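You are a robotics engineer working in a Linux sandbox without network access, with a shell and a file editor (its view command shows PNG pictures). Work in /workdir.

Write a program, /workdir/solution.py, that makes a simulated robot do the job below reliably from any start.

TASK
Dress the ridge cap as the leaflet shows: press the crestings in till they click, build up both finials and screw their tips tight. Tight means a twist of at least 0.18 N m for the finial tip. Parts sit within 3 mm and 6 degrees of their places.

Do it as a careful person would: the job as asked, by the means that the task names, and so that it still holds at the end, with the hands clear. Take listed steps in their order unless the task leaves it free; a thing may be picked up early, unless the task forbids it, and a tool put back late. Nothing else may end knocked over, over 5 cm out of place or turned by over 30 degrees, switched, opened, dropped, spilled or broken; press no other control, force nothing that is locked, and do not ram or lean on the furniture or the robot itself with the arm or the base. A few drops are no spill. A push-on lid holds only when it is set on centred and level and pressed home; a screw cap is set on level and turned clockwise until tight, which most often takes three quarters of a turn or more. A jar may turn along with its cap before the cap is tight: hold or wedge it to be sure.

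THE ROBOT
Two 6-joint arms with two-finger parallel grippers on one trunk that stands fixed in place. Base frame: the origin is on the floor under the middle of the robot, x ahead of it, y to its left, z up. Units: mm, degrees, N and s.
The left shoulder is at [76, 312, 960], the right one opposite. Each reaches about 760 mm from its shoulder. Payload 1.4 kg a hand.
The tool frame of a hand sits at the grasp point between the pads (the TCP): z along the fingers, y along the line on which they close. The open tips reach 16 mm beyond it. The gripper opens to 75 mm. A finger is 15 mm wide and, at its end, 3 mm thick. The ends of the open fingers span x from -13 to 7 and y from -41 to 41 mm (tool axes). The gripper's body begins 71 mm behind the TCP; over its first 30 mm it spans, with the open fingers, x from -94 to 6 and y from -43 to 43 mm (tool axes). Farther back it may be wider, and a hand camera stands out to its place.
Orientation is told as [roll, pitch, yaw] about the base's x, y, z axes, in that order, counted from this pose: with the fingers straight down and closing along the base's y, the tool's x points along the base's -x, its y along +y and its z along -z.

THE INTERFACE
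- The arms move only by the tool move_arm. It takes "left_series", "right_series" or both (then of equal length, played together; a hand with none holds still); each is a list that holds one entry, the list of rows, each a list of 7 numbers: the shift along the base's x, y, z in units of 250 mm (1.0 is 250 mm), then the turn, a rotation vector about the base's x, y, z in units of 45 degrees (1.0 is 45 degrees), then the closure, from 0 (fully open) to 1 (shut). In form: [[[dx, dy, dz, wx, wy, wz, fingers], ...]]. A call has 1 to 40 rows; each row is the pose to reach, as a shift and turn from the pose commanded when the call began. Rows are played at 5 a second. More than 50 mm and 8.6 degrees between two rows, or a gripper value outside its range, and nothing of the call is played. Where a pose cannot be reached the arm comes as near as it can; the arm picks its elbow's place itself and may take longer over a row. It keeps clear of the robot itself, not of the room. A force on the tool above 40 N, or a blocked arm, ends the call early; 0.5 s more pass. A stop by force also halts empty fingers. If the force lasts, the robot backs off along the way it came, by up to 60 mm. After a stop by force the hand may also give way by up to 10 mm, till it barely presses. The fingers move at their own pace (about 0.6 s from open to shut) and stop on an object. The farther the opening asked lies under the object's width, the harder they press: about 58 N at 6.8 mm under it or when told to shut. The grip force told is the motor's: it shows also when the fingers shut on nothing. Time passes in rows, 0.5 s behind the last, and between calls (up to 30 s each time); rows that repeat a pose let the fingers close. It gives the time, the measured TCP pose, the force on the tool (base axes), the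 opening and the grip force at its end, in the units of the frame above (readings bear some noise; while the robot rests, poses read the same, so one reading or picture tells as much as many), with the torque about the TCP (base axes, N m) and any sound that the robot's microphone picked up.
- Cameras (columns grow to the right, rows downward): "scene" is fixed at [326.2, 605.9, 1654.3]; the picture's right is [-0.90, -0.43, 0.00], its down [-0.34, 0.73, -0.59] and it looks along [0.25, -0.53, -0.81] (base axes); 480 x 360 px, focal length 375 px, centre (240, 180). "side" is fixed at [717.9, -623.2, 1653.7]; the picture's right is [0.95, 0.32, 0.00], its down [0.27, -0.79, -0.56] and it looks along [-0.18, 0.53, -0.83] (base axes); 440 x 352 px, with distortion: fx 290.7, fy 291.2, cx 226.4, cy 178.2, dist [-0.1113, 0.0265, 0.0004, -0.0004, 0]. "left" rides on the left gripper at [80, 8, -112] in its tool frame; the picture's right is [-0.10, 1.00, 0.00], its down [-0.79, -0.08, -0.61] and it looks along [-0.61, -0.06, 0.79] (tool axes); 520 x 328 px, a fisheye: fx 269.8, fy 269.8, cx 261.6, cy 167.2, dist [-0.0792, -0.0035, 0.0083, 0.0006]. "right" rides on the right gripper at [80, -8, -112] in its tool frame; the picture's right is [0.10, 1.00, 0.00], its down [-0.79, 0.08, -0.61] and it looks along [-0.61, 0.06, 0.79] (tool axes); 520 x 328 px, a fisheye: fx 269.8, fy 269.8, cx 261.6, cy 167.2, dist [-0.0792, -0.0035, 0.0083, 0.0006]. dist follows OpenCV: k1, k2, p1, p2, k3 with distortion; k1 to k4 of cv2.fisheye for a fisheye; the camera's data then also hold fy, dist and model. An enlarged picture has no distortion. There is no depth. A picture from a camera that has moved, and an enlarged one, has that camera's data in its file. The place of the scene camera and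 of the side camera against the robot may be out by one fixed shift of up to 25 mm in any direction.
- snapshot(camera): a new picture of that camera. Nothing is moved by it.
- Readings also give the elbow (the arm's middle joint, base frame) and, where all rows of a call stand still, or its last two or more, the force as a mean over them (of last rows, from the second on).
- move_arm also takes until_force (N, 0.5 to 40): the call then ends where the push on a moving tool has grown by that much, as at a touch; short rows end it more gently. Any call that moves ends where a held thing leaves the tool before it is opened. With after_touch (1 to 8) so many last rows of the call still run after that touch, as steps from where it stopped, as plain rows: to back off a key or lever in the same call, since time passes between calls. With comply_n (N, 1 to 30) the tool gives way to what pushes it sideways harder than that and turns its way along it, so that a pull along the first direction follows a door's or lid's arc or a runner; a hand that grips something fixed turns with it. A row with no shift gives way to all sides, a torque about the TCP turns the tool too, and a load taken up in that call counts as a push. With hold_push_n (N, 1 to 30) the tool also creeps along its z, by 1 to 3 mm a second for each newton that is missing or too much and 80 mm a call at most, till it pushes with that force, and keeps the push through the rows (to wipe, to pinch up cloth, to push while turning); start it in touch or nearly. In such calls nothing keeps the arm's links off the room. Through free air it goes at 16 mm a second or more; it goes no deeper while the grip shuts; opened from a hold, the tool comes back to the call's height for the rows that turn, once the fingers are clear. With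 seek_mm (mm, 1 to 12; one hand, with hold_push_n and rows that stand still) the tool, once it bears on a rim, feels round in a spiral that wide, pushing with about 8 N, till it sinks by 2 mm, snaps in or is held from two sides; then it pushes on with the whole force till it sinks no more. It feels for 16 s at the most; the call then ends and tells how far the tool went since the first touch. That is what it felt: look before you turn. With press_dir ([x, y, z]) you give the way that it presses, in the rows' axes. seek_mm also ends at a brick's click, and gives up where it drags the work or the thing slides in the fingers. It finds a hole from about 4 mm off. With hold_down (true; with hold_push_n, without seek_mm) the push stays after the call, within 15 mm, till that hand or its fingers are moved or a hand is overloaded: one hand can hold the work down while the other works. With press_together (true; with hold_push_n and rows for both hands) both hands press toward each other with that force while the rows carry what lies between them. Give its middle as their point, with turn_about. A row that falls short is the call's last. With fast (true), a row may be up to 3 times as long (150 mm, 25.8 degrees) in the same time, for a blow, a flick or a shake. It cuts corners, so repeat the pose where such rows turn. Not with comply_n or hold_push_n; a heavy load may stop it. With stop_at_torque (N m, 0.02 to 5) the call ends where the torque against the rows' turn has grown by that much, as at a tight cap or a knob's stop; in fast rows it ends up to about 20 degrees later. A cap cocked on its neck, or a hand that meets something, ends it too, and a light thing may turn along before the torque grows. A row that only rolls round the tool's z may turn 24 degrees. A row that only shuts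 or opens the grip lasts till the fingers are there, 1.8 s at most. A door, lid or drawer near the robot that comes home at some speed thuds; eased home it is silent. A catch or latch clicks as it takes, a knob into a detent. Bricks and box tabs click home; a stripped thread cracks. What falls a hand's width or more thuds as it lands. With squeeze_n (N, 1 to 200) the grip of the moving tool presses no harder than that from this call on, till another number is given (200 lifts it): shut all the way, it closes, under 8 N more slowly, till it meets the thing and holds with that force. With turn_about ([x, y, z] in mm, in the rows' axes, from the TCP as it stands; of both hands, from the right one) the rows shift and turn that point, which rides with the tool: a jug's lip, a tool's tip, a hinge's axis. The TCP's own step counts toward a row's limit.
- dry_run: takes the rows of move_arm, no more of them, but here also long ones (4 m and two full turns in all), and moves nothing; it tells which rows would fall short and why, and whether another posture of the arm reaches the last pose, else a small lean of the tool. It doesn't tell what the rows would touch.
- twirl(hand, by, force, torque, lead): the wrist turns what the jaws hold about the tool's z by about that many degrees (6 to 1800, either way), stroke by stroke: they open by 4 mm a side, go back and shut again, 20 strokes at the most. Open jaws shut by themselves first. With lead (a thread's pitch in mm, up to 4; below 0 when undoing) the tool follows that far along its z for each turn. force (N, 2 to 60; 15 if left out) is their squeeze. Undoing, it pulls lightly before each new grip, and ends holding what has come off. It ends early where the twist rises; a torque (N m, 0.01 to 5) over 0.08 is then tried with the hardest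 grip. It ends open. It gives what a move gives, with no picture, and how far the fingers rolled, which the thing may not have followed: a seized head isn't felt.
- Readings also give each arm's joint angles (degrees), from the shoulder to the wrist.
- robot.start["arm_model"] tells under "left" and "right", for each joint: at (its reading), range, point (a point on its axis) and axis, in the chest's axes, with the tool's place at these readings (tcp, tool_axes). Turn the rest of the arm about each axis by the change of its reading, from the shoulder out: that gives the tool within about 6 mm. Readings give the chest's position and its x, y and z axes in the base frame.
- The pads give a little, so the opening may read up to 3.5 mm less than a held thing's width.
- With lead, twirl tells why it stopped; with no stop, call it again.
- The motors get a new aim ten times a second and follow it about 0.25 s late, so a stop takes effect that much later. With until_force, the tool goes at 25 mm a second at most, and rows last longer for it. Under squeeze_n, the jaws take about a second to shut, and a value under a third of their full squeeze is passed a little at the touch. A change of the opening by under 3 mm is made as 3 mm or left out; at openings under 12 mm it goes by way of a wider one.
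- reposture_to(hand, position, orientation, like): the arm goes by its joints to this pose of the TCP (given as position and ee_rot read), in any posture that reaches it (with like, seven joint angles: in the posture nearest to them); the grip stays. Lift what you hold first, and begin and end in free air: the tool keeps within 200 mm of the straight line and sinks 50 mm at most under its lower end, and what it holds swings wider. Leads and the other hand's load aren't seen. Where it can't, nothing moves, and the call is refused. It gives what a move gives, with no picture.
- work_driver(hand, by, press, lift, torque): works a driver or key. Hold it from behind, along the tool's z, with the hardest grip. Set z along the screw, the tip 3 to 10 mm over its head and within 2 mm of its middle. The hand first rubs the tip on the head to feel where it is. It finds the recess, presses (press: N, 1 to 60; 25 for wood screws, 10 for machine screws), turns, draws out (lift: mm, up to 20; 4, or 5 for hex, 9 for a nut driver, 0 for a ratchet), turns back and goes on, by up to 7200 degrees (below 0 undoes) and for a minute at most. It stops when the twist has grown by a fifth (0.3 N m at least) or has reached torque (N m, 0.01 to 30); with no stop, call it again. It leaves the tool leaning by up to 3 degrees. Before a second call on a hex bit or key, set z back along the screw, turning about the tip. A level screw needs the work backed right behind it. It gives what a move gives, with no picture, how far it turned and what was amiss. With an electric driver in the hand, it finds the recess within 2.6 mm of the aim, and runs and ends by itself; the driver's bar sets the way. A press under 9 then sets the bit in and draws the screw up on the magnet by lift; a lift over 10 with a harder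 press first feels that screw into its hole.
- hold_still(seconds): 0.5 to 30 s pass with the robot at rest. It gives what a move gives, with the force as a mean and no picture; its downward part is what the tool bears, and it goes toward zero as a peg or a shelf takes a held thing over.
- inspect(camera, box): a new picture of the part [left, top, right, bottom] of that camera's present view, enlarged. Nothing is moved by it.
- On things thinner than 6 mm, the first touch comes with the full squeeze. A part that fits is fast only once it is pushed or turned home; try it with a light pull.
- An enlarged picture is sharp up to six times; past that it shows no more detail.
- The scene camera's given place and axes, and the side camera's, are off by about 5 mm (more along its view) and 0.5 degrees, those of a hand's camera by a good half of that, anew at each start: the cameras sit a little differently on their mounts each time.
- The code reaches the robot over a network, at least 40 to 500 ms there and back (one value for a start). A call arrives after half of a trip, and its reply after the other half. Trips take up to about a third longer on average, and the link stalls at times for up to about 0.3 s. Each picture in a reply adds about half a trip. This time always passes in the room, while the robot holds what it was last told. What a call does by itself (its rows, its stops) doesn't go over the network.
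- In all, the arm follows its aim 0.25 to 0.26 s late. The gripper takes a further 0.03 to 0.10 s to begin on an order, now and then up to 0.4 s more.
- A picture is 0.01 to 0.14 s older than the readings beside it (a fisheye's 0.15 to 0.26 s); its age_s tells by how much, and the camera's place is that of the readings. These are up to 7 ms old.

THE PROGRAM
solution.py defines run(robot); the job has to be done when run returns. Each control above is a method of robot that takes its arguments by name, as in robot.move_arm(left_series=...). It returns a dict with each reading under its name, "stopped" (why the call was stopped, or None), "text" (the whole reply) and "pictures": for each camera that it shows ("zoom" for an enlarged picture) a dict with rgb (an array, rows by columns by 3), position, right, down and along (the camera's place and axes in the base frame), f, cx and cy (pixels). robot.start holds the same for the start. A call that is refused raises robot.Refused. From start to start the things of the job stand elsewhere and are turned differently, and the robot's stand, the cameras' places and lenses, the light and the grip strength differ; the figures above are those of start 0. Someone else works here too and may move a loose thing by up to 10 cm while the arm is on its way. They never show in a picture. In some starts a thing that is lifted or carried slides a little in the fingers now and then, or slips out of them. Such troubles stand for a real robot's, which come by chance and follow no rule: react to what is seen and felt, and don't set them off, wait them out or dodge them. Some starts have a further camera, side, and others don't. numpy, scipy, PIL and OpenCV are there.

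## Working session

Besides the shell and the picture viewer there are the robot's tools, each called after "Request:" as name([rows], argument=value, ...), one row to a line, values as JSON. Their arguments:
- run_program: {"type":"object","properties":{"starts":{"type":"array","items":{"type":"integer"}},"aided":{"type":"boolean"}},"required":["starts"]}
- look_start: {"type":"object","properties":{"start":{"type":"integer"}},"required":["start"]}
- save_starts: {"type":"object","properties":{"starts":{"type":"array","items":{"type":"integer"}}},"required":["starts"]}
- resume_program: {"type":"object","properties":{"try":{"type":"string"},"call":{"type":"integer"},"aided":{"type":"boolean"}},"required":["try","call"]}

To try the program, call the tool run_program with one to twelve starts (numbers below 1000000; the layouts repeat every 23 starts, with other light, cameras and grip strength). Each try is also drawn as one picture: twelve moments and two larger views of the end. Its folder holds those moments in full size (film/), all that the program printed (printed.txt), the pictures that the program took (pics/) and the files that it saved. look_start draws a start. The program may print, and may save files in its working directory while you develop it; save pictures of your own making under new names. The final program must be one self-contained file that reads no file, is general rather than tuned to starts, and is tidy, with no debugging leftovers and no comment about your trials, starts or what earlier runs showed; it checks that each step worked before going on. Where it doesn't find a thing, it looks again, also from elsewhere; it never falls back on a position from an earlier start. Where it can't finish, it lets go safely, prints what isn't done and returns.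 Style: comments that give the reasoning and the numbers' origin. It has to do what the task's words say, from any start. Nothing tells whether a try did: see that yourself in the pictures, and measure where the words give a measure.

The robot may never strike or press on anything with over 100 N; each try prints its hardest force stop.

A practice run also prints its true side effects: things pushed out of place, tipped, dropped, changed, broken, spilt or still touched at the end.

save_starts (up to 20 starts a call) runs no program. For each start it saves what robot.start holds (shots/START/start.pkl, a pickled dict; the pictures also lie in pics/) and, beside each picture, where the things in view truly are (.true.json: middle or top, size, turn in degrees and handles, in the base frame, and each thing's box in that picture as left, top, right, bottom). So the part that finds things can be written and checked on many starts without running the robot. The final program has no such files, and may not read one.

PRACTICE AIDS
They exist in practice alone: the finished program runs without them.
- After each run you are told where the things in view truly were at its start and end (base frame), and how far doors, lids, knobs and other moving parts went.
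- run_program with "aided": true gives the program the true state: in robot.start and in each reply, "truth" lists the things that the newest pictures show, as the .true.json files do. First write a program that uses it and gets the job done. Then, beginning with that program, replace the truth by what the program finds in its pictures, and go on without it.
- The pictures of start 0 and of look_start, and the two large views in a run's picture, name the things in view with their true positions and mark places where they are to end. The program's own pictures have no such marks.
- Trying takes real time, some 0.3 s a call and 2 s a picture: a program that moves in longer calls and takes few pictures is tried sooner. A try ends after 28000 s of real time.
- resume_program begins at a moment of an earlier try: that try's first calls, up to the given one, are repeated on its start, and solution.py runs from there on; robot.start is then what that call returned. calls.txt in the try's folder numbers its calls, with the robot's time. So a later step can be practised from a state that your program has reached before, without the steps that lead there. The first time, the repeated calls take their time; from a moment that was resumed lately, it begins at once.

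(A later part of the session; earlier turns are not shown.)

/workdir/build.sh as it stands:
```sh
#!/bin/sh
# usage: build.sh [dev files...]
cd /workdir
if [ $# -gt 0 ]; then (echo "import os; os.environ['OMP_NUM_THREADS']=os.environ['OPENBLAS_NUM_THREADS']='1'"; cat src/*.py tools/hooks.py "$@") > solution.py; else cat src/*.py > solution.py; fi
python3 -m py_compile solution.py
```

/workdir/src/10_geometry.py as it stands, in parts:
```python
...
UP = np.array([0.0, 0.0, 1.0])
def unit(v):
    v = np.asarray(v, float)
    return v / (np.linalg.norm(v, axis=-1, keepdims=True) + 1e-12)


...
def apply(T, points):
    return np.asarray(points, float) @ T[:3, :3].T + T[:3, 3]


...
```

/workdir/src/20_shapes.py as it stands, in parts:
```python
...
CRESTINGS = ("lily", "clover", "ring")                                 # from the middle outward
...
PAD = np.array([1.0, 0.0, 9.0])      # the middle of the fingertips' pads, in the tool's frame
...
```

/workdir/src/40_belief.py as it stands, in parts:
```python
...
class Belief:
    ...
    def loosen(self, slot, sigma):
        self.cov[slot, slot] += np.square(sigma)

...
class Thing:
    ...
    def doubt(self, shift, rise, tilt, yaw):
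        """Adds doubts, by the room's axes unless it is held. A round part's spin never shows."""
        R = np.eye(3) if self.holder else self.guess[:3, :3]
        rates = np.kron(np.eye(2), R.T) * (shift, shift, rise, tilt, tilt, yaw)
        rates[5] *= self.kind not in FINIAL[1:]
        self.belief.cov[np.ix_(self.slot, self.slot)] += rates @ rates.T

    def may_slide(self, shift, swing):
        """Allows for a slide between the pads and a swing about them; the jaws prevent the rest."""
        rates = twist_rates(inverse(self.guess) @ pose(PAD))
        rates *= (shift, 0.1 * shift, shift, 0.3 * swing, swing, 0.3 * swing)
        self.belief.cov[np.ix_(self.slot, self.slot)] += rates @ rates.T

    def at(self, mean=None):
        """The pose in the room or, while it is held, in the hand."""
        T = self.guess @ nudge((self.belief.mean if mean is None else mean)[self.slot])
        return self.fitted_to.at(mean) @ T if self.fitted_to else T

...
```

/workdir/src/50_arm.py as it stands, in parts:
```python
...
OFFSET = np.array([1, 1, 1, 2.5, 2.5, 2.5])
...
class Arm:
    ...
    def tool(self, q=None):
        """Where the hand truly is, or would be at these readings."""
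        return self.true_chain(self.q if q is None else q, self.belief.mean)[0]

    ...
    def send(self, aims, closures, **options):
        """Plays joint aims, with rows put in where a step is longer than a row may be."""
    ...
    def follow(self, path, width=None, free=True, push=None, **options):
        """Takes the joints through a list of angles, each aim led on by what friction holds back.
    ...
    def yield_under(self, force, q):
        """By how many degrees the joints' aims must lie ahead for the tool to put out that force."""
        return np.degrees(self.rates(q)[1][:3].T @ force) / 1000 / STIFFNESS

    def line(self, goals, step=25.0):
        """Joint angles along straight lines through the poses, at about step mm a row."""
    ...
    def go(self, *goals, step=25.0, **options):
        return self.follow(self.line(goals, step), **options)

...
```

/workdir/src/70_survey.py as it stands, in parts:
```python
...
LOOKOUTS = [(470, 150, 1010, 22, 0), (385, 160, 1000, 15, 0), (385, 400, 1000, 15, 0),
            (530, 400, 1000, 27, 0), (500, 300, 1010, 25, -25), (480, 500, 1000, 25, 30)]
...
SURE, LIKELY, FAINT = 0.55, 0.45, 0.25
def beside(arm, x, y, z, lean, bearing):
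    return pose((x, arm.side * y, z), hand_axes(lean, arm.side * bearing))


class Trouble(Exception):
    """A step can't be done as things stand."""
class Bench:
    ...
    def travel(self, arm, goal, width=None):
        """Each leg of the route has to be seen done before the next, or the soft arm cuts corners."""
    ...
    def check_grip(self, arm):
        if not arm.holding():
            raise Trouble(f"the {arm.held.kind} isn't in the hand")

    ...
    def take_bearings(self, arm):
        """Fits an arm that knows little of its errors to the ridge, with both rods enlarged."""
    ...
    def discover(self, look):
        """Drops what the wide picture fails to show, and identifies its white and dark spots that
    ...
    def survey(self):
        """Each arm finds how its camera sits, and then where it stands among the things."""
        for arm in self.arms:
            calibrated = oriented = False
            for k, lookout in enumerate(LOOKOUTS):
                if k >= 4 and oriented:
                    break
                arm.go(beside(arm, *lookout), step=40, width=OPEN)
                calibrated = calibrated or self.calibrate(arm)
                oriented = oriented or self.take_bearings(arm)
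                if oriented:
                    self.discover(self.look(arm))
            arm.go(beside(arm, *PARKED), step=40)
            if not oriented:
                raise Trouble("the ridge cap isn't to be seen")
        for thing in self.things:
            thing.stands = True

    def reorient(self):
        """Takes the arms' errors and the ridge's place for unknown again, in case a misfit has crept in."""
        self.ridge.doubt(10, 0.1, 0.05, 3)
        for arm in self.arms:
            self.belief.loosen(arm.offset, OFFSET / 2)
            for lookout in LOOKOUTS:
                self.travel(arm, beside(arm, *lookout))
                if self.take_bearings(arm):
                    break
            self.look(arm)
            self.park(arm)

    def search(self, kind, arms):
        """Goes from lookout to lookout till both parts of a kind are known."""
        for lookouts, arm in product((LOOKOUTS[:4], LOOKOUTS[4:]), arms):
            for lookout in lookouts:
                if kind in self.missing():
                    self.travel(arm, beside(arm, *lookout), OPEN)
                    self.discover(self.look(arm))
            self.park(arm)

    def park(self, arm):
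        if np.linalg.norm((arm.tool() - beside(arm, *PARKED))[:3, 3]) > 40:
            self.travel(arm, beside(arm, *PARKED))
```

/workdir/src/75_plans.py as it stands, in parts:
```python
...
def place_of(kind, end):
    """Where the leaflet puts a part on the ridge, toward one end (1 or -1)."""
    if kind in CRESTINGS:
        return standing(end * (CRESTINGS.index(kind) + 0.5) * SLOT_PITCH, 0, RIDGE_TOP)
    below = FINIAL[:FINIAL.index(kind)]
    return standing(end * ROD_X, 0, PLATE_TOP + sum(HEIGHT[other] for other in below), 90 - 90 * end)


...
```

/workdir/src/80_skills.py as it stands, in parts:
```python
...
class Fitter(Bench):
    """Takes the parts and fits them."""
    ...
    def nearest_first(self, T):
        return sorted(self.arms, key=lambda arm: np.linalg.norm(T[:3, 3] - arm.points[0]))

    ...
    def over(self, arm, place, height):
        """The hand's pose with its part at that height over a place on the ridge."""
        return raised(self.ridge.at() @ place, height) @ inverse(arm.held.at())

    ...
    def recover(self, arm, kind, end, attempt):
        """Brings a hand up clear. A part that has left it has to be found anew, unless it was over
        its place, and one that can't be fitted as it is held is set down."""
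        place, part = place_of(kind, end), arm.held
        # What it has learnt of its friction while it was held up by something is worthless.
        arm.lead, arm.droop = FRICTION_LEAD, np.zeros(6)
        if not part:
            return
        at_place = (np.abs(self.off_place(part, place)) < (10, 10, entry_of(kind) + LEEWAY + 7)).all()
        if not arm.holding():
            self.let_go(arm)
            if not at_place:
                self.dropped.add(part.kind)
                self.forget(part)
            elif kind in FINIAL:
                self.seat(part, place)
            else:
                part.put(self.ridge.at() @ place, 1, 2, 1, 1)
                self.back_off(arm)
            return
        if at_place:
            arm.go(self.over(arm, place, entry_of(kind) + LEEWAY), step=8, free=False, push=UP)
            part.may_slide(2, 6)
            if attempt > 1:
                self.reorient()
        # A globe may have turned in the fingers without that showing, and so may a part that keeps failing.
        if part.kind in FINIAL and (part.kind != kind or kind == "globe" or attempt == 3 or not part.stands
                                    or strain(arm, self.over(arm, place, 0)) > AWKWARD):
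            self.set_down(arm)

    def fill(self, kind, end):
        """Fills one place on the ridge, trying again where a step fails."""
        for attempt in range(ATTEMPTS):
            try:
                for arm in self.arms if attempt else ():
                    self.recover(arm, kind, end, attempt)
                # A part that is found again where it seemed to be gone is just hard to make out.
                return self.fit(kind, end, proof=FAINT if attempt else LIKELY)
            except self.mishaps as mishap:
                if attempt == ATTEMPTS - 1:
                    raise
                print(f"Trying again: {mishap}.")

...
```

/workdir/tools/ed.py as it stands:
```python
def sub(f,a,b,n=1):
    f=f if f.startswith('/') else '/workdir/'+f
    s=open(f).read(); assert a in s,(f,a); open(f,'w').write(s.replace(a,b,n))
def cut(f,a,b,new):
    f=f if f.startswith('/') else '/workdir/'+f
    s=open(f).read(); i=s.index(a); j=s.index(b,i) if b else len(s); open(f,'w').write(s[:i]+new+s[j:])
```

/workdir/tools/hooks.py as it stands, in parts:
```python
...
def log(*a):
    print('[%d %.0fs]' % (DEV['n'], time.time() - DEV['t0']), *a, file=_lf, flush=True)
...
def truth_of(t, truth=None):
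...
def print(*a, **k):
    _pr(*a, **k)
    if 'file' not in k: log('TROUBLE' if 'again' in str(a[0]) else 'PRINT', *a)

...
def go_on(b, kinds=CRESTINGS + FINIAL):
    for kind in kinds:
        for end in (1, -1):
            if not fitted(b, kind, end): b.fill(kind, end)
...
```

```bash
cd /workdir; grep -n "def upright" -A8 src/10_geometry.py; grep -n "def hand_axes" -A6 src/10_geometry.py;  PYTHONPATH=tools python3 - <<'EOF'
from ed import *
sub('src/70_survey.py', """                if oriented:
                    self.discover(self.look(arm))
            arm.go(beside""", """                if oriented:
                    look = self.look(arm)
                    # Wrong bearings show from the next lookout.
                    if look.proof[self.ridge] < LIKELY:
                        self.reorient(arm)
                    else:
                        self.discover(look)
            arm.go(beside""")
cut('src/70_survey.py', "    def reorient(self):", "    def search(self", '''    def reorient(self, arm):
        """Takes an arm's errors and the ridge's place for unknown again, in case a misfit has crept in."""
        self.ridge.doubt(10, 0.1, 0.05, 3)
        self.belief.loosen(arm.offset, OFFSET)
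        self.belief.loosen(arm.base, 3)
        for lookout in LOOKOUTS:
            self.travel(arm, beside(arm, *lookout))
            if self.take_bearings(arm):
                break
        self.look(arm)
        self.park(arm)

''')
sub('src/80_skills.py', """            part.may_slide(2, 6)
            if attempt > 1:
                self.reorient()
""", """            part.may_slide(2, 6)
""")
sub('src/80_skills.py', """                    self.recover(arm, kind, end, attempt)
""", """                    self.recover(arm, kind, end, attempt)
                for arm in self.nearest_first(self.ridge.at() @ place_of(kind, end)) if attempt in (2, 4) else ():
                    self.reorient(arm)
""")
EOF
grep -n "reorient" tools/hooks.py | cut -c1-200
cat > tools/x14.py <<'EOF'
RND = np.random.default_rng(int(time.time()))
def press(self, arm, place):
    out = unit((arm.tool()[:3, 3] - arm.points[0]) * (1, 1, 0)); hist = []
    for force in (17, 21, 25, 29, 33):
        for bias in RND.permutation([0, 0.15, 0.3, 0.42]):
            if 'snap' not in arm.sounds:
                arm.follow(arm.line([self.over(arm, place, 2)], 3), free=False, push=-3 * UP); self.check_grip(arm)
            if 'snap' in arm.sounds: log('PRESSED', arm.name, arm.held.kind, 'J3 %.0f' % arm.q[2], ' '.join(hist)); return
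            p0 = apply(arm.tool(), PAD)
            aims = [arm.q + arm.yield_under(f * (bias * out - UP), arm.q) for f in (6, 6, force, force, force, 8, 5, 3)]
            arm.send(aims, [1] * len(aims), fast=True)
            hist.append('%d/%.2f(%.0f,t%s)' % (force, bias, (apply(arm.tool(), PAD) - p0) @ out, (truth_of(arm.held) or [0, {}])[1].get('tilt')))
    raise Trouble('no click ' + ' '.join(hist))
Fitter.press = press
def _run(robot):
    b = Fitter(robot); b.survey(); go_on(b, CRESTINGS)
EOF
./build.sh tools/x14.py
```

```text
73:def upright(T):
74-    """A part's pose without the slight tilt that is only noise. More means that it is propped up."""
75-    return standing(*T[:3, 3], heading(T[:3, 0])) if angle_between(T[:3, 2], UP) < 3 else T
76-
77-
78-def hand_axes(lean, bearing):
79-    """Tool axes with the fingers leaning out from straight down toward a bearing."""
80-    return turn((0, 0, bearing)) @ turn((0, -lean, 0)) @ np.diag([-1.0, 1.0, -1.0])
81-
78:def hand_axes(lean, bearing):
79-    """Tool axes with the fingers leaning out from straight down toward a bearing."""
80-    return turn((0, 0, bearing)) @ turn((0, -lean, 0)) @ np.diag([-1.0, 1.0, -1.0])
81-
82-
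83-# A piece is a closed mesh: (corners, triangles).
84-
125:trace(Bench, 'reorient', lambda b, r: log('REORIENTED', b.ridge.at()[:3, 3]), lambda b: log('REORIENT', b.ridge.at()[:3, 3]))
```

```bash
cd /workdir; sed -i "125s/.*/trace(Bench, 'reorient', lambda b, r, *a: log('REORIENTED', b.ridge.at()[:3, 3]), lambda b, *a: log('REORIENT', b.ridge.at()[:3, 3]))/" tools/hooks.py; ./build.sh tools/x14.py
```

```text
(no output)
```

Request:
run_program(starts=[163,117,164,167,168,171,122], aided=true)

```text
start 163: the program ran to its end; ended at 681 s after 487 calls; force stops 0; side effects: none; picture: runs/063_start163/film.png
truly, at the start (base frame, mm): end hood middle [765.0, 297.0, 767.0], turned 54.0 degrees; weather washer middle [451.0, 246.0, 744.0], turned 113.0 degrees; finial pedestal middle [561.0, 126.0, 758.0], turned 119.0 degrees; finial globe middle [551.0, 353.0, 762.0], turned 84.0 degrees; finial collar middle [547.0, 289.0, 746.0], turned 82.0 degrees; end hood middle [749.0, -373.0, 767.0], turned -84.0 degrees; weather washer middle [611.0, -492.0, 744.0], turned -118.0 degrees; finial pedestal middle [504.0, -464.0, 758.0], turned -99.0 degrees; finial globe middle [552.0, -339.0, 762.0], turned -103.0 degrees; finial collar middle [459.0, -333.0, 746.0], turned -73.0 degrees; lily cresting middle [477.0, 85.0, 793.0], turned -87.0 degrees; clover cresting middle [480.0, 13.0, 783.0], turned -87.0 degrees; ring cresting middle [473.0, 157.0, 774.0], turned -87.0 degrees; finial tip middle [486.0, 364.0, 779.0], turned -66.0 degrees; lily cresting middle [494.0, -249.0, 793.0], turned -101.0 degrees; clover cresting middle [522.0, -108.0, 783.0], turned -101.0 degrees
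truly, at the end (base frame, mm): end hood middle [765.0, 297.0, 767.0], turned 54.0 degrees; weather washer middle [451.0, 246.0, 744.0], turned 113.0 degrees; finial pedestal middle [561.0, 126.0, 758.0], turned 119.0 degrees; finial globe middle [551.0, 353.0, 762.0], turned 84.0 degrees; finial collar middle [547.0, 289.0, 746.0], turned 82.0 degrees; end hood middle [749.0, -373.0, 767.0], turned -84.0 degrees; weather washer middle [611.0, -492.0, 744.0], turned -118.0 degrees; finial pedestal middle [504.0, -464.0, 758.0], turned -99.0 degrees; finial globe middle [552.0, -339.0, 762.0], turned -103.0 degrees; finial collar middle [459.0, -333.0, 746.0], turned -73.0 degrees; lily cresting middle [670.0, -25.0, 825.0], turned -90.0 degrees; clover cresting middle [670.0, 25.0, 816.0], turned -90.0 degrees; ring cresting middle [670.0, 75.0, 806.0], turned -89.0 degrees; finial tip middle [486.0, 364.0, 779.0], turned -66.0 degrees; lily cresting middle [670.0, -75.0, 825.0], turned -90.0 degrees; clover cresting middle [670.0, -125.0, 816.0], turned -90.0 degrees

start 117: the program ran to its end; ended at 526 s after 370 calls; force stops 0; side effects: none; picture: runs/063_start117/film.png
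truly, at the start (base frame, mm): end hood middle [765.0, 297.0, 767.0], turned 54.0 degrees; weather washer middle [451.0, 246.0, 744.0], turned 113.0 degrees; finial pedestal middle [561.0, 126.0, 758.0], turned 119.0 degrees; finial globe middle [551.0, 353.0, 762.0], turned 84.0 degrees; finial collar middle [547.0, 289.0, 746.0], turned 82.0 degrees; end hood middle [749.0, -373.0, 767.0], turned -84.0 degrees; weather washer middle [611.0, -492.0, 744.0], turned -118.0 degrees; finial pedestal middle [504.0, -464.0, 758.0], turned -99.0 degrees; finial globe middle [552.0, -339.0, 762.0], turned -103.0 degrees; finial collar middle [459.0, -333.0, 746.0], turned -73.0 degrees; lily cresting middle [477.0, 85.0, 793.0], turned -87.0 degrees; clover cresting middle [480.0, 13.0, 783.0], turned -87.0 degrees; ring cresting middle [473.0, 157.0, 774.0], turned -87.0 degrees; finial tip middle [486.0, 364.0, 779.0], turned -66.0 degrees; lily cresting middle [494.0, -249.0, 793.0], turned -101.0 degrees; clover cresting middle [522.0, -108.0, 783.0], turned -101.0 degrees
truly, at the end (base frame, mm): end hood middle [765.0, 297.0, 767.0], turned 54.0 degrees; weather washer middle [451.0, 246.0, 744.0], turned 113.0 degrees; finial pedestal middle [561.0, 126.0, 758.0], turned 119.0 degrees; finial globe middle [551.0, 353.0, 762.0], turned 84.0 degrees; finial collar middle [547.0, 289.0, 746.0], turned 82.0 degrees; end hood middle [749.0, -373.0, 767.0], turned -84.0 degrees; weather washer middle [611.0, -492.0, 744.0], turned -118.0 degrees; finial pedestal middle [504.0, -464.0, 758.0], turned -99.0 degrees; finial globe middle [552.0, -339.0, 762.0], turned -103.0 degrees; finial collar middle [459.0, -333.0, 746.0], turned -73.0 degrees; lily cresting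 middle [670.0, -25.0, 825.0], turned -90.0 degrees; clover cresting middle [670.0, 25.0, 816.0], turned -90.0 degrees; ring cresting middle [670.0, 75.0, 806.0], turned -89.0 degrees; finial tip middle [486.0, 364.0, 779.0], turned -66.0 degrees; lily cresting middle [670.0, -75.0, 825.0], turned -91.0 degrees; clover cresting middle [670.0, -125.0, 816.0], turned -90.0 degrees

start 164: the program ran to its end; ended at 699 s after 431 calls; force stops 0; side effects: none; picture: runs/063_start164/film.png
truly, at the start (base frame, mm): end hood middle [737.0, 342.0, 767.0], turned 80.0 degrees; weather washer middle [461.0, 220.0, 744.0], turned 59.0 degrees; finial pedestal middle [554.0, 237.0, 758.0], turned 75.0 degrees; finial globe middle [553.0, 310.0, 762.0], turned 92.0 degrees; finial collar middle [476.0, 289.0, 746.0], turned 75.0 degrees; end hood middle [741.0, -367.0, 767.0], turned -87.0 degrees; weather washer middle [545.0, -468.0, 744.0], turned -85.0 degrees; finial pedestal middle [462.0, -432.0, 758.0], turned -73.0 degrees; finial globe middle [562.0, -301.0, 762.0], turned -99.0 degrees; finial collar middle [549.0, -373.0, 746.0], turned -101.0 degrees; lily cresting middle [495.0, 66.0, 793.0], turned -108.0 degrees; clover cresting middle [472.0, -2.0, 783.0], turned -108.0 degrees; ring cresting middle [517.0, 134.0, 774.0], turned -108.0 degrees; finial tip middle [565.0, 456.0, 779.0], turned -96.0 degrees; lily cresting middle [479.0, -242.0, 793.0], turned -96.0 degrees; clover cresting middle [493.0, -99.0, 783.0], turned -96.0 degrees
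truly, at the end (base frame, mm): end hood middle [737.0, 342.0, 767.0], turned 80.0 degrees; weather washer middle [461.0, 220.0, 744.0], turned 59.0 degrees; finial pedestal middle [554.0, 237.0, 758.0], turned 75.0 degrees; finial globe middle [553.0, 310.0, 762.0], turned 92.0 degrees; finial collar middle [476.0, 289.0, 746.0], turned 75.0 degrees; end hood middle [741.0, -367.0, 767.0], turned -87.0 degrees; weather washer middle [545.0, -468.0, 744.0], turned -85.0 degrees; finial pedestal middle [462.0, -432.0, 758.0], turned -73.0 degrees; finial globe middle [562.0, -301.0, 762.0], turned -99.0 degrees; finial collar middle [549.0, -373.0, 746.0], turned -101.0 degrees; lily cresting middle [670.0, -25.0, 825.0], turned -90.0 degrees; clover cresting middle [670.0, 25.0, 816.0], turned -89.0 degrees; ring cresting middle [670.0, 75.0, 806.0], turned -90.0 degrees; finial tip middle [565.0, 456.0, 779.0], turned -96.0 degrees; lily cresting middle [670.0, -75.0, 825.0], turned -91.0 degrees; clover cresting middle [670.0, -125.0, 816.0], turned -90.0 degrees

start 167: the program ran to its end; ended at 591 s after 486 calls; force stops 0; side effects: none; picture: runs/063_start167/film.png
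truly, at the start (base frame, mm): end hood middle [773.0, 342.0, 767.0], turned 60.0 degrees; weather washer middle [604.0, 322.0, 744.0], turned 106.0 degrees; finial pedestal middle [591.0, 224.0, 758.0], turned 90.0 degrees; finial globe middle [627.0, 390.0, 762.0], turned 97.0 degrees; finial collar middle [486.0, 279.0, 746.0], turned 87.0 degrees; end hood middle [745.0, -371.0, 767.0], turned -98.0 degrees; weather washer middle [621.0, -406.0, 744.0], turned -112.0 degrees; finial pedestal middle [480.0, -432.0, 758.0], turned -61.0 degrees; finial globe middle [552.0, -291.0, 762.0], turned -75.0 degrees; finial collar middle [558.0, -360.0, 746.0], turned -68.0 degrees; lily cresting middle [510.0, 83.0, 793.0], turned -82.0 degrees; clover cresting middle [520.0, 12.0, 783.0], turned -82.0 degrees; ring cresting middle [501.0, 155.0, 774.0], turned -82.0 degrees; finial tip middle [548.0, 445.0, 779.0], turned -114.0 degrees; lily cresting middle [466.0, -219.0, 793.0], turned -85.0 degrees; clover cresting middle [453.0, -75.0, 783.0], turned -85.0 degrees
truly, at the end (base frame, mm): end hood middle [773.0, 342.0, 767.0], turned 60.0 degrees; weather washer middle [604.0, 322.0, 744.0], turned 106.0 degrees; finial pedestal middle [591.0, 224.0, 758.0], turned 90.0 degrees; finial globe middle [627.0, 390.0, 762.0], turned 97.0 degrees; finial collar middle [486.0, 279.0, 746.0], turned 87.0 degrees; end hood middle [745.0, -371.0, 767.0], turned -98.0 degrees; weather washer middle [621.0, -406.0, 744.0], turned -112.0 degrees; finial pedestal middle [480.0, -432.0, 758.0], turned -61.0 degrees; finial globe middle [552.0, -291.0, 762.0], turned -75.0 degrees; finial collar middle [558.0, -360.0, 746.0], turned -68.0 degrees; lily cresting middle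 [670.0, -25.0, 825.0], turned -89.0 degrees; clover cresting middle [670.0, 25.0, 816.0], turned -90.0 degrees; ring cresting middle [670.0, 75.0, 806.0], turned -89.0 degrees; finial tip middle [548.0, 445.0, 779.0], turned -114.0 degrees; lily cresting middle [670.0, -75.0, 825.0], turned -90.0 degrees; clover cresting middle [670.0, -125.0, 816.0], turned -90.0 degrees

start 168: the program ran to its end; ended at 653 s after 480 calls; force stops 0; side effects: none; picture: runs/063_start168/film.png
truly, at the start (base frame, mm): end hood middle [758.0, 357.0, 767.0], turned 107.0 degrees; weather washer middle [477.0, 251.0, 744.0], turned 68.0 degrees; finial pedestal middle [564.0, 263.0, 758.0], turned 67.0 degrees; finial globe middle [640.0, 278.0, 762.0], turned 74.0 degrees; finial collar middle [501.0, 348.0, 746.0], turned 66.0 degrees; end hood middle [681.0, -483.0, 767.0], turned -98.0 degrees; weather washer middle [537.0, -438.0, 744.0], turned -95.0 degrees; finial pedestal middle [468.0, -448.0, 758.0], turned -91.0 degrees; finial globe middle [630.0, -383.0, 762.0], turned -87.0 degrees; finial collar middle [578.0, -253.0, 746.0], turned -90.0 degrees; lily cresting middle [471.0, 70.0, 793.0], turned -80.0 degrees; clover cresting middle [483.0, -1.0, 783.0], turned -80.0 degrees; ring cresting middle [459.0, 141.0, 774.0], turned -80.0 degrees; finial tip middle [603.0, 425.0, 779.0], turned -103.0 degrees; lily cresting middle [512.0, -233.0, 793.0], turned -93.0 degrees; clover cresting middle [520.0, -89.0, 783.0], turned -93.0 degrees
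truly, at the end (base frame, mm): end hood middle [758.0, 357.0, 767.0], turned 107.0 degrees; weather washer middle [477.0, 251.0, 744.0], turned 68.0 degrees; finial pedestal middle [564.0, 263.0, 758.0], turned 67.0 degrees; finial globe middle [640.0, 278.0, 762.0], turned 74.0 degrees; finial collar middle [501.0, 348.0, 746.0], turned 66.0 degrees; end hood middle [681.0, -483.0, 767.0], turned -98.0 degrees; weather washer middle [537.0, -438.0, 744.0], turned -95.0 degrees; finial pedestal middle [468.0, -448.0, 758.0], turned -91.0 degrees; finial globe middle [630.0, -383.0, 762.0], turned -87.0 degrees; finial collar middle [578.0, -253.0, 746.0], turned -90.0 degrees; lily cresting middle [670.0, -25.0, 825.0], turned -91.0 degrees; clover cresting middle [670.0, 25.0, 816.0], turned -90.0 degrees; ring cresting middle [670.0, 75.0, 806.0], turned -89.0 degrees; finial tip middle [603.0, 425.0, 779.0], turned -103.0 degrees; lily cresting middle [670.0, -75.0, 825.0], turned -91.0 degrees; clover cresting middle [670.0, -125.0, 816.0], turned -90.0 degrees

start 171: the program ran to its end; ended at 534 s after 465 calls; force stops 0; side effects: none; picture: runs/063_start171/film.png
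truly, at the start (base frame, mm): end hood middle [691.0, 341.0, 767.0], turned 102.0 degrees; weather washer middle [561.0, 283.0, 744.0], turned 85.0 degrees; finial pedestal middle [549.0, 197.0, 758.0], turned 94.0 degrees; finial globe middle [701.0, 249.0, 762.0], turned 94.0 degrees; finial collar middle [574.0, 345.0, 746.0], turned 93.0 degrees; end hood middle [676.0, -413.0, 767.0], turned -119.0 degrees; weather washer middle [589.0, -522.0, 744.0], turned -114.0 degrees; finial pedestal middle [455.0, -407.0, 758.0], turned -67.0 degrees; finial globe middle [531.0, -325.0, 762.0], turned -101.0 degrees; finial collar middle [450.0, -263.0, 746.0], turned -72.0 degrees; lily cresting middle [458.0, 60.0, 793.0], turned -93.0 degrees; clover cresting middle [454.0, -12.0, 783.0], turned -93.0 degrees; ring cresting middle [463.0, 132.0, 774.0], turned -93.0 degrees; finial tip middle [445.0, 396.0, 779.0], turned -127.0 degrees; lily cresting middle [543.0, -247.0, 793.0], turned -86.0 degrees; clover cresting middle [533.0, -104.0, 783.0], turned -86.0 degrees
truly, at the end (base frame, mm): end hood middle [691.0, 341.0, 767.0], turned 102.0 degrees; weather washer middle [561.0, 283.0, 744.0], turned 85.0 degrees; finial pedestal middle [549.0, 197.0, 758.0], turned 94.0 degrees; finial globe middle [701.0, 249.0, 762.0], turned 94.0 degrees; finial collar middle [574.0, 345.0, 746.0], turned 93.0 degrees; end hood middle [676.0, -413.0, 767.0], turned -119.0 degrees; weather washer middle [589.0, -522.0, 744.0], turned -114.0 degrees; finial pedestal middle [455.0, -407.0, 758.0], turned -67.0 degrees; finial globe middle [531.0, -325.0, 762.0], turned -101.0 degrees; finial collar middle [450.0, -263.0, 746.0], turned -72.0 degrees; lily cresting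 middle [670.0, -25.0, 825.0], turned -90.0 degrees; clover cresting middle [670.0, 25.0, 816.0], turned -90.0 degrees; ring cresting middle [670.0, 75.0, 806.0], turned -89.0 degrees; finial tip middle [445.0, 396.0, 779.0], turned -127.0 degrees; lily cresting middle [670.0, -75.0, 825.0], turned -90.0 degrees; clover cresting middle [670.0, -125.0, 816.0], turned -90.0 degrees

start 122: the program ran to its end; ended at 745 s after 565 calls; force stops 0; side effects: none; picture: runs/063_start122/film.png
truly, at the start (base frame, mm): end hood middle [758.0, 357.0, 767.0], turned 107.0 degrees; weather washer middle [477.0, 251.0, 744.0], turned 68.0 degrees; finial pedestal middle [564.0, 263.0, 758.0], turned 67.0 degrees; finial globe middle [640.0, 278.0, 762.0], turned 74.0 degrees; finial collar middle [501.0, 348.0, 746.0], turned 66.0 degrees; end hood middle [681.0, -483.0, 767.0], turned -98.0 degrees; weather washer middle [537.0, -438.0, 744.0], turned -95.0 degrees; finial pedestal middle [468.0, -448.0, 758.0], turned -91.0 degrees; finial globe middle [630.0, -383.0, 762.0], turned -87.0 degrees; finial collar middle [578.0, -253.0, 746.0], turned -90.0 degrees; lily cresting middle [471.0, 70.0, 793.0], turned -80.0 degrees; clover cresting middle [483.0, -1.0, 783.0], turned -80.0 degrees; ring cresting middle [459.0, 141.0, 774.0], turned -80.0 degrees; finial tip middle [603.0, 425.0, 779.0], turned -103.0 degrees; lily cresting middle [512.0, -232.0, 793.0], turned -93.0 degrees; clover cresting middle [520.0, -89.0, 783.0], turned -93.0 degrees
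truly, at the end (base frame, mm): end hood middle [758.0, 357.0, 767.0], turned 107.0 degrees; weather washer middle [477.0, 251.0, 744.0], turned 68.0 degrees; finial pedestal middle [564.0, 263.0, 758.0], turned 67.0 degrees; finial globe middle [640.0, 278.0, 762.0], turned 74.0 degrees; finial collar middle [501.0, 348.0, 746.0], turned 66.0 degrees; end hood middle [681.0, -483.0, 767.0], turned -98.0 degrees; weather washer middle [537.0, -438.0, 744.0], turned -95.0 degrees; finial pedestal middle [468.0, -448.0, 758.0], turned -91.0 degrees; finial globe middle [630.0, -383.0, 762.0], turned -87.0 degrees; finial collar middle [578.0, -253.0, 746.0], turned -90.0 degrees; lily cresting middle [670.0, -25.0, 825.0], turned -90.0 degrees; clover cresting middle [670.0, 25.0, 816.0], turned -90.0 degrees; ring cresting middle [670.0, 75.0, 806.0], turned -89.0 degrees; finial tip middle [603.0, 425.0, 779.0], turned -103.0 degrees; lily cresting middle [670.0, -75.0, 825.0], turned -90.0 degrees; clover cresting middle [670.0, -125.0, 816.0], turned -90.0 degrees
```

```bash
cd /workdir; W=230 ./E 063 "PRESSED|TROUBLE|Error|REORIENT" | sed 's/^\[[0-9]* [0-9]*s\] //; s/PRESSED //'
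```

```text
== runs/063_start117
right lily J3 65 17/0.42(-1,t1) 17/0.00(-0,t1) 17/0.30(-0,t0)
right lily J3 63 17/0.15(-1,t0)
left clover J3 55 17/0.00(1,t1) 17/0.15(0,t0) 17/0.42(3,t1) 17/0.30(0,t1) 21/0.15(1,t1)
right clover J3 64 17/0.30(1,t0) 17/0.15(-0,t0) 17/0.42(1,t1)
left ring J3 62 17/0.30(1,t0)
right ring J3 78 17/0.15(1,t0) 17/0.00(-1,t0) 17/0.42(1,t0) 17/0.30(-0,t0)
== runs/063_start122
right lily J3 70 17/0.15(-3,t1) 17/0.30(1,t1) 17/0.42(1,t0) 17/0.00(-0,t1) 21/0.30(0,t1) 21/0.42(-1,t0) 21/0.15(-1,t0) 21/0.00(-1,t0) 25/0.00(-1,t0) 25/0.15(-3,t1) 25/0.30(-1,t1) 25/0.42(0,t0) 29/0.00(-5,t1)
right lily J3 62 17/0.30(0,t0)
left clover J3 53 17/0.00(-0,t1)
right clover J3 61 17/0.00(-1,t1) 17/0.30(-1,t1) 17/0.42(0,t1) 17/0.15(-1,t0) 21/0.15(0,t1) 21/0.00(-2,t0) 21/0.42(-0,t1) 21/0.30(1,t0) 25/0.42(1,t0) 25/0.15(-1,t0) 25/0.00(0,t0) 25/0.30(-0,t0) 29/0.00(-3,t0)
left ring J3 62 17/0.42(-0,t3)
right ring J3 80 17/0.42(0,t0) 17/0.00(0,t0) 17/0.15(0,t0) 17/0.30(-0,t0) 21/0.15(-0,t0) 21/0.00(-1,t0) 21/0.30(0,t0) 21/0.42(-0,t0) 25/0.42(1,t0)
== runs/063_start163
right lily J3 69 17/0.00(-0,t0) 17/0.15(0,t0) 17/0.42(0,t0) 17/0.30(0,t0) 21/0.00(-0,t0) 21/0.30(-0,t0) 21/0.42(-0,t0) 21/0.15(0,t0) 25/0.15(-2,t1) 25/0.30(0,t0) 25/0.00(-1,t1) 25/0.42(1,t1) 29/0.30(-4,t1) 29/0.
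right lily J3 63 17/0.15(-1,t0)
left clover J3 58 17/0.30(2,t0) 17/0.42(1,t0) 17/0.00(1,t1) 17/0.15(0,t0) 21/0.00(1,t0) 21/0.42(2,t0) 21/0.30(1,t0) 21/0.15(0,t0) 25/0.30(1,t0)
right clover J3 67 17/0.30(1,t0) 17/0.15(-0,t0) 17/0.00(0,t0) 17/0.42(1,t0) 21/0.00(-0,t0) 21/0.30(1,t0) 21/0.42(-0,t0) 21/0.15(0,t0) 25/0.00(-1,t0) 25/0.15(0,t0) 25/0.30(-0,t1) 25/0.42(1,t0)
left ring J3 60 17/0.00(0,t1)
right ring J3 77 17/0.15(0,t0) 17/0.00(0,t0) 17/0.42(-0,t0) 17/0.30(-0,t0) 21/0.30(0,t0) 21/0.15(-0,t0) 21/0.00(0,t0) 21/0.42(0,t0) 25/0.30(-0,t0) 25/0.15(-0,t0) 25/0.42(2,t0)
== runs/063_start164
right lily J3 57 17/0.15(1,t0)
right lily J3 61 17/0.30(-0,t1) 17/0.42(2,t3) 17/0.15(-2,t1)
left clover J3 62 17/0.00(-0,t0) 17/0.15(0,t0) 17/0.30(1,t1) 17/0.42(0,t1) 21/0.00(-1,t0) 21/0.15(-0,t0) 21/0.30(-2,t1) 21/0.42(-0,t0) 25/0.30(0,t1) 25/0.00(-3,t1) 25/0.15(-1,t0)
right clover J3 54 17/0.00(-1,t1) 17/0.42(3,t4) 17/0.15(-0,t3) 17/0.30(0,t3) 21/0.00(-1,t2) 21/0.30(0,t2) 21/0.42(2,t5) 21/0.15(0,t2) 25/0.15(-2,t1)
left ring J3 65 17/0.42(1,t1)
right ring J3 77 17/0.00(-1,t1) 17/0.30(1,t1) 17/0.42(1,t1) 17/0.15(0,t1) 21/0.42(-0,t1) 21/0.00(-0,t0)
== runs/063_start167
right lily J3 66 17/0.15(0,t1) 17/0.42(1,t0) 17/0.00(-0,t0) 17/0.30(1,t0) 21/0.00(-1,t0) 21/0.42(2,t1) 21/0.15(-1,t0) 21/0.30(1,t0) 25/0.30(1,t0) 25/0.00(-2,t0) 25/0.42(1,t0) 25/0.15(-1,t1) 29/0.00(-6,t2) 29/0.4
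right lily J3 62 17/0.00(-0,t0) 17/0.15(1,t0) 17/0.42(2,t1)
left clover J3 56 17/0.15(-0,t0) 17/0.42(2,t0) 17/0.30(0,t0) 17/0.00(0,t1) 21/0.42(1,t1) 21/0.30(0,t1) 21/0.00(-0,t1) 21/0.15(-0,t0) 25/0.15(-1,t0)
right clover J3 60 17/0.42(-0,t1) 17/0.00(-1,t0) 17/0.15(0,t0) 17/0.30(2,t0) 21/0.30(1,t0) 21/0.00(0,t0)
left ring J3 63 17/0.42(1,t1) 17/0.30(0,t1) 17/0.00(-0,t1) 17/0.15(0,t1) 21/0.42(1,t1) 21/0.30(1,t1) 21/0.15(0,t0) 21/0.00(0,t1) 25/0.00(-1,t0)
right ring J3 84 17/0.30(-0,t0) 17/0.42(0,t0) 17/0.15(0,t0) 17/0.00(-0,t0) 21/0.00(-0,t0) 21/0.30(-0,t0) 21/0.42(1,t0) 21/0.15(-0,t0) 25/0.15(0,t0)
== runs/063_start168
right lily J3 64 17/0.15(-0,t0) 17/0.42(1,t2) 17/0.00(-3,t0)
right lily J3 63 17/0.00(-1,t1) 17/0.42(0,t0) 17/0.15(-1,t1) 17/0.30(2,t0) 21/0.30(-0,t0)
left clover J3 62 17/0.00(-2,t1) 17/0.42(2,t1) 17/0.15(-1,t0) 17/0.30(-0,t0) 21/0.00(-0,t0) 21/0.42(0,t0) 21/0.15(-1,t0) 21/0.30(0,t0) 25/0.00(-1,t0)
right clover J3 63 17/0.15(0,t0) 17/0.42(0,t0) 17/0.30(-0,t0) 17/0.00(0,t0) 21/0.42(-0,t1) 21/0.30(-1,t0) 21/0.00(1,t0) 21/0.15(1,t0) 25/0.15(0,t0) 25/0.00(-1,t0) 25/0.30(1,t1) 25/0.42(-1,t0)
left ring J3 68 17/0.30(0,t2) 17/0.00(-0,t2) 17/0.42(0,t1) 17/0.15(0,t2) 21/0.42(0,t1) 21/0.30(0,t2) 21/0.00(-2,t0) 21/0.15(2,t1) 25/0.42(1,t1) 25/0.30(0,t1) 25/0.15(-1,t0) 25/0.00(-1,t1) 29/0.00(-3,t2) 29/0.15(
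right ring J3 81 17/0.00(1,t0) 17/0.30(0,t0) 17/0.42(1,t0) 17/0.15(-0,t0) 21/0.15(-0,t0) 21/0.30(-1,t0)
== runs/063_start171
right lily J3 67 17/0.15(1,t0) 17/0.30(0,t0) 17/0.42(1,t0) 17/0.00(-0,t1) 21/0.30(-0,t0) 21/0.42(-0,t0) 21/0.15(-2,t0) 21/0.00(0,t0) 25/0.00(-2,t1) 25/0.15(-1,t0) 25/0.30(-0,t1) 25/0.42(0,t0) 29/0.00(-5,t0)
right lily J3 63 17/0.30(1,t1) 17/0.00(-1,t1) 17/0.15(1,t1) 17/0.42(1,t1) 21/0.00(-1,t1) 21/0.42(0,t0)
left clover J3 56 17/0.00(-1,t1) 17/0.30(0,t2) 17/0.42(-1,t1) 17/0.15(0,t2) 21/0.15(0,t2) 21/0.00(-2,t1) 21/0.42(0,t1)
right clover J3 62 17/0.42(1,t0) 17/0.15(0,t0) 17/0.00(-1,t0) 17/0.30(-0,t0) 21/0.00(-0,t0) 21/0.30(1,t0) 21/0.42(-0,t0) 21/0.15(1,t0) 25/0.42(1,t0)
left ring J3 63 17/0.42(0,t1)
right ring J3 83 17/0.15(-0,t0)
```

```bash
cd /workdir; grep -h PRESSED runs/063_start*/log.txt | grep " 29/" | sed 's/.*PRESSED //; s/ 17.* 25[^ ]* 29/ .. 29/'; python3 - <<'EOF'
import glob,re,collections,numpy as np
d=collections.defaultdict(list); hit=collections.Counter(); n=collections.Counter()
for f in glob.glob('/workdir/runs/063_start*/log.txt'):
    for l in open(f):
        if 'PRESSED' in l:
            P=re.findall(r'(\d+)/([\d.]+)\((-?\d+),t(\d+)\)',l)
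            for k,(F,b,x,t) in enumerate(P):
                d[int(F)>=25,b].append((int(x),int(t)))
                if k: n[b]+=1; hit[b]+=k==len(P)-1
for k in sorted(d): print(k,len(d[k]),np.mean(d[k],0).round(2))
print({b:(hit[b],n[b]) for b in sorted(n)})
EOF
```

```text
right lily J3 70 .. 29/0.00(-5,t1)
right clover J3 61 .. 29/0.00(-3,t0)
right lily J3 69 .. 29/0.30(-4,t1) 29/0.42(-1,t0) 29/0.00(-5,t1)
right lily J3 66 .. 29/0.00(-6,t2) 29/0.42(-1,t0) 29/0.15(-3,t1) 29/0.30(-3,t0)
left ring J3 68 .. 29/0.00(-3,t2) 29/0.15(-1,t0) 29/0.42(-0,t0) 29/0.30(-2,t1) 33/0.30(-2,t0)
right lily J3 67 .. 29/0.00(-5,t0)
(False, '0.00') 53 [-0.4   0.45]
(False, '0.15') 55 [-0.09  0.38]
(False, '0.30') 52 [0.31 0.44]
(False, '0.42') 55 [0.62 0.73]
(True, '0.00') 17 [-2.41  0.59]
(True, '0.15') 15 [-1.13  0.33]
(True, '0.30') 15 [-0.6   0.53]
(True, '0.42') 14 [0.43 0.14]
{'0.00': (9, 57), '0.15': (6, 58), '0.30': (7, 58), '0.42': (9, 61)}
```

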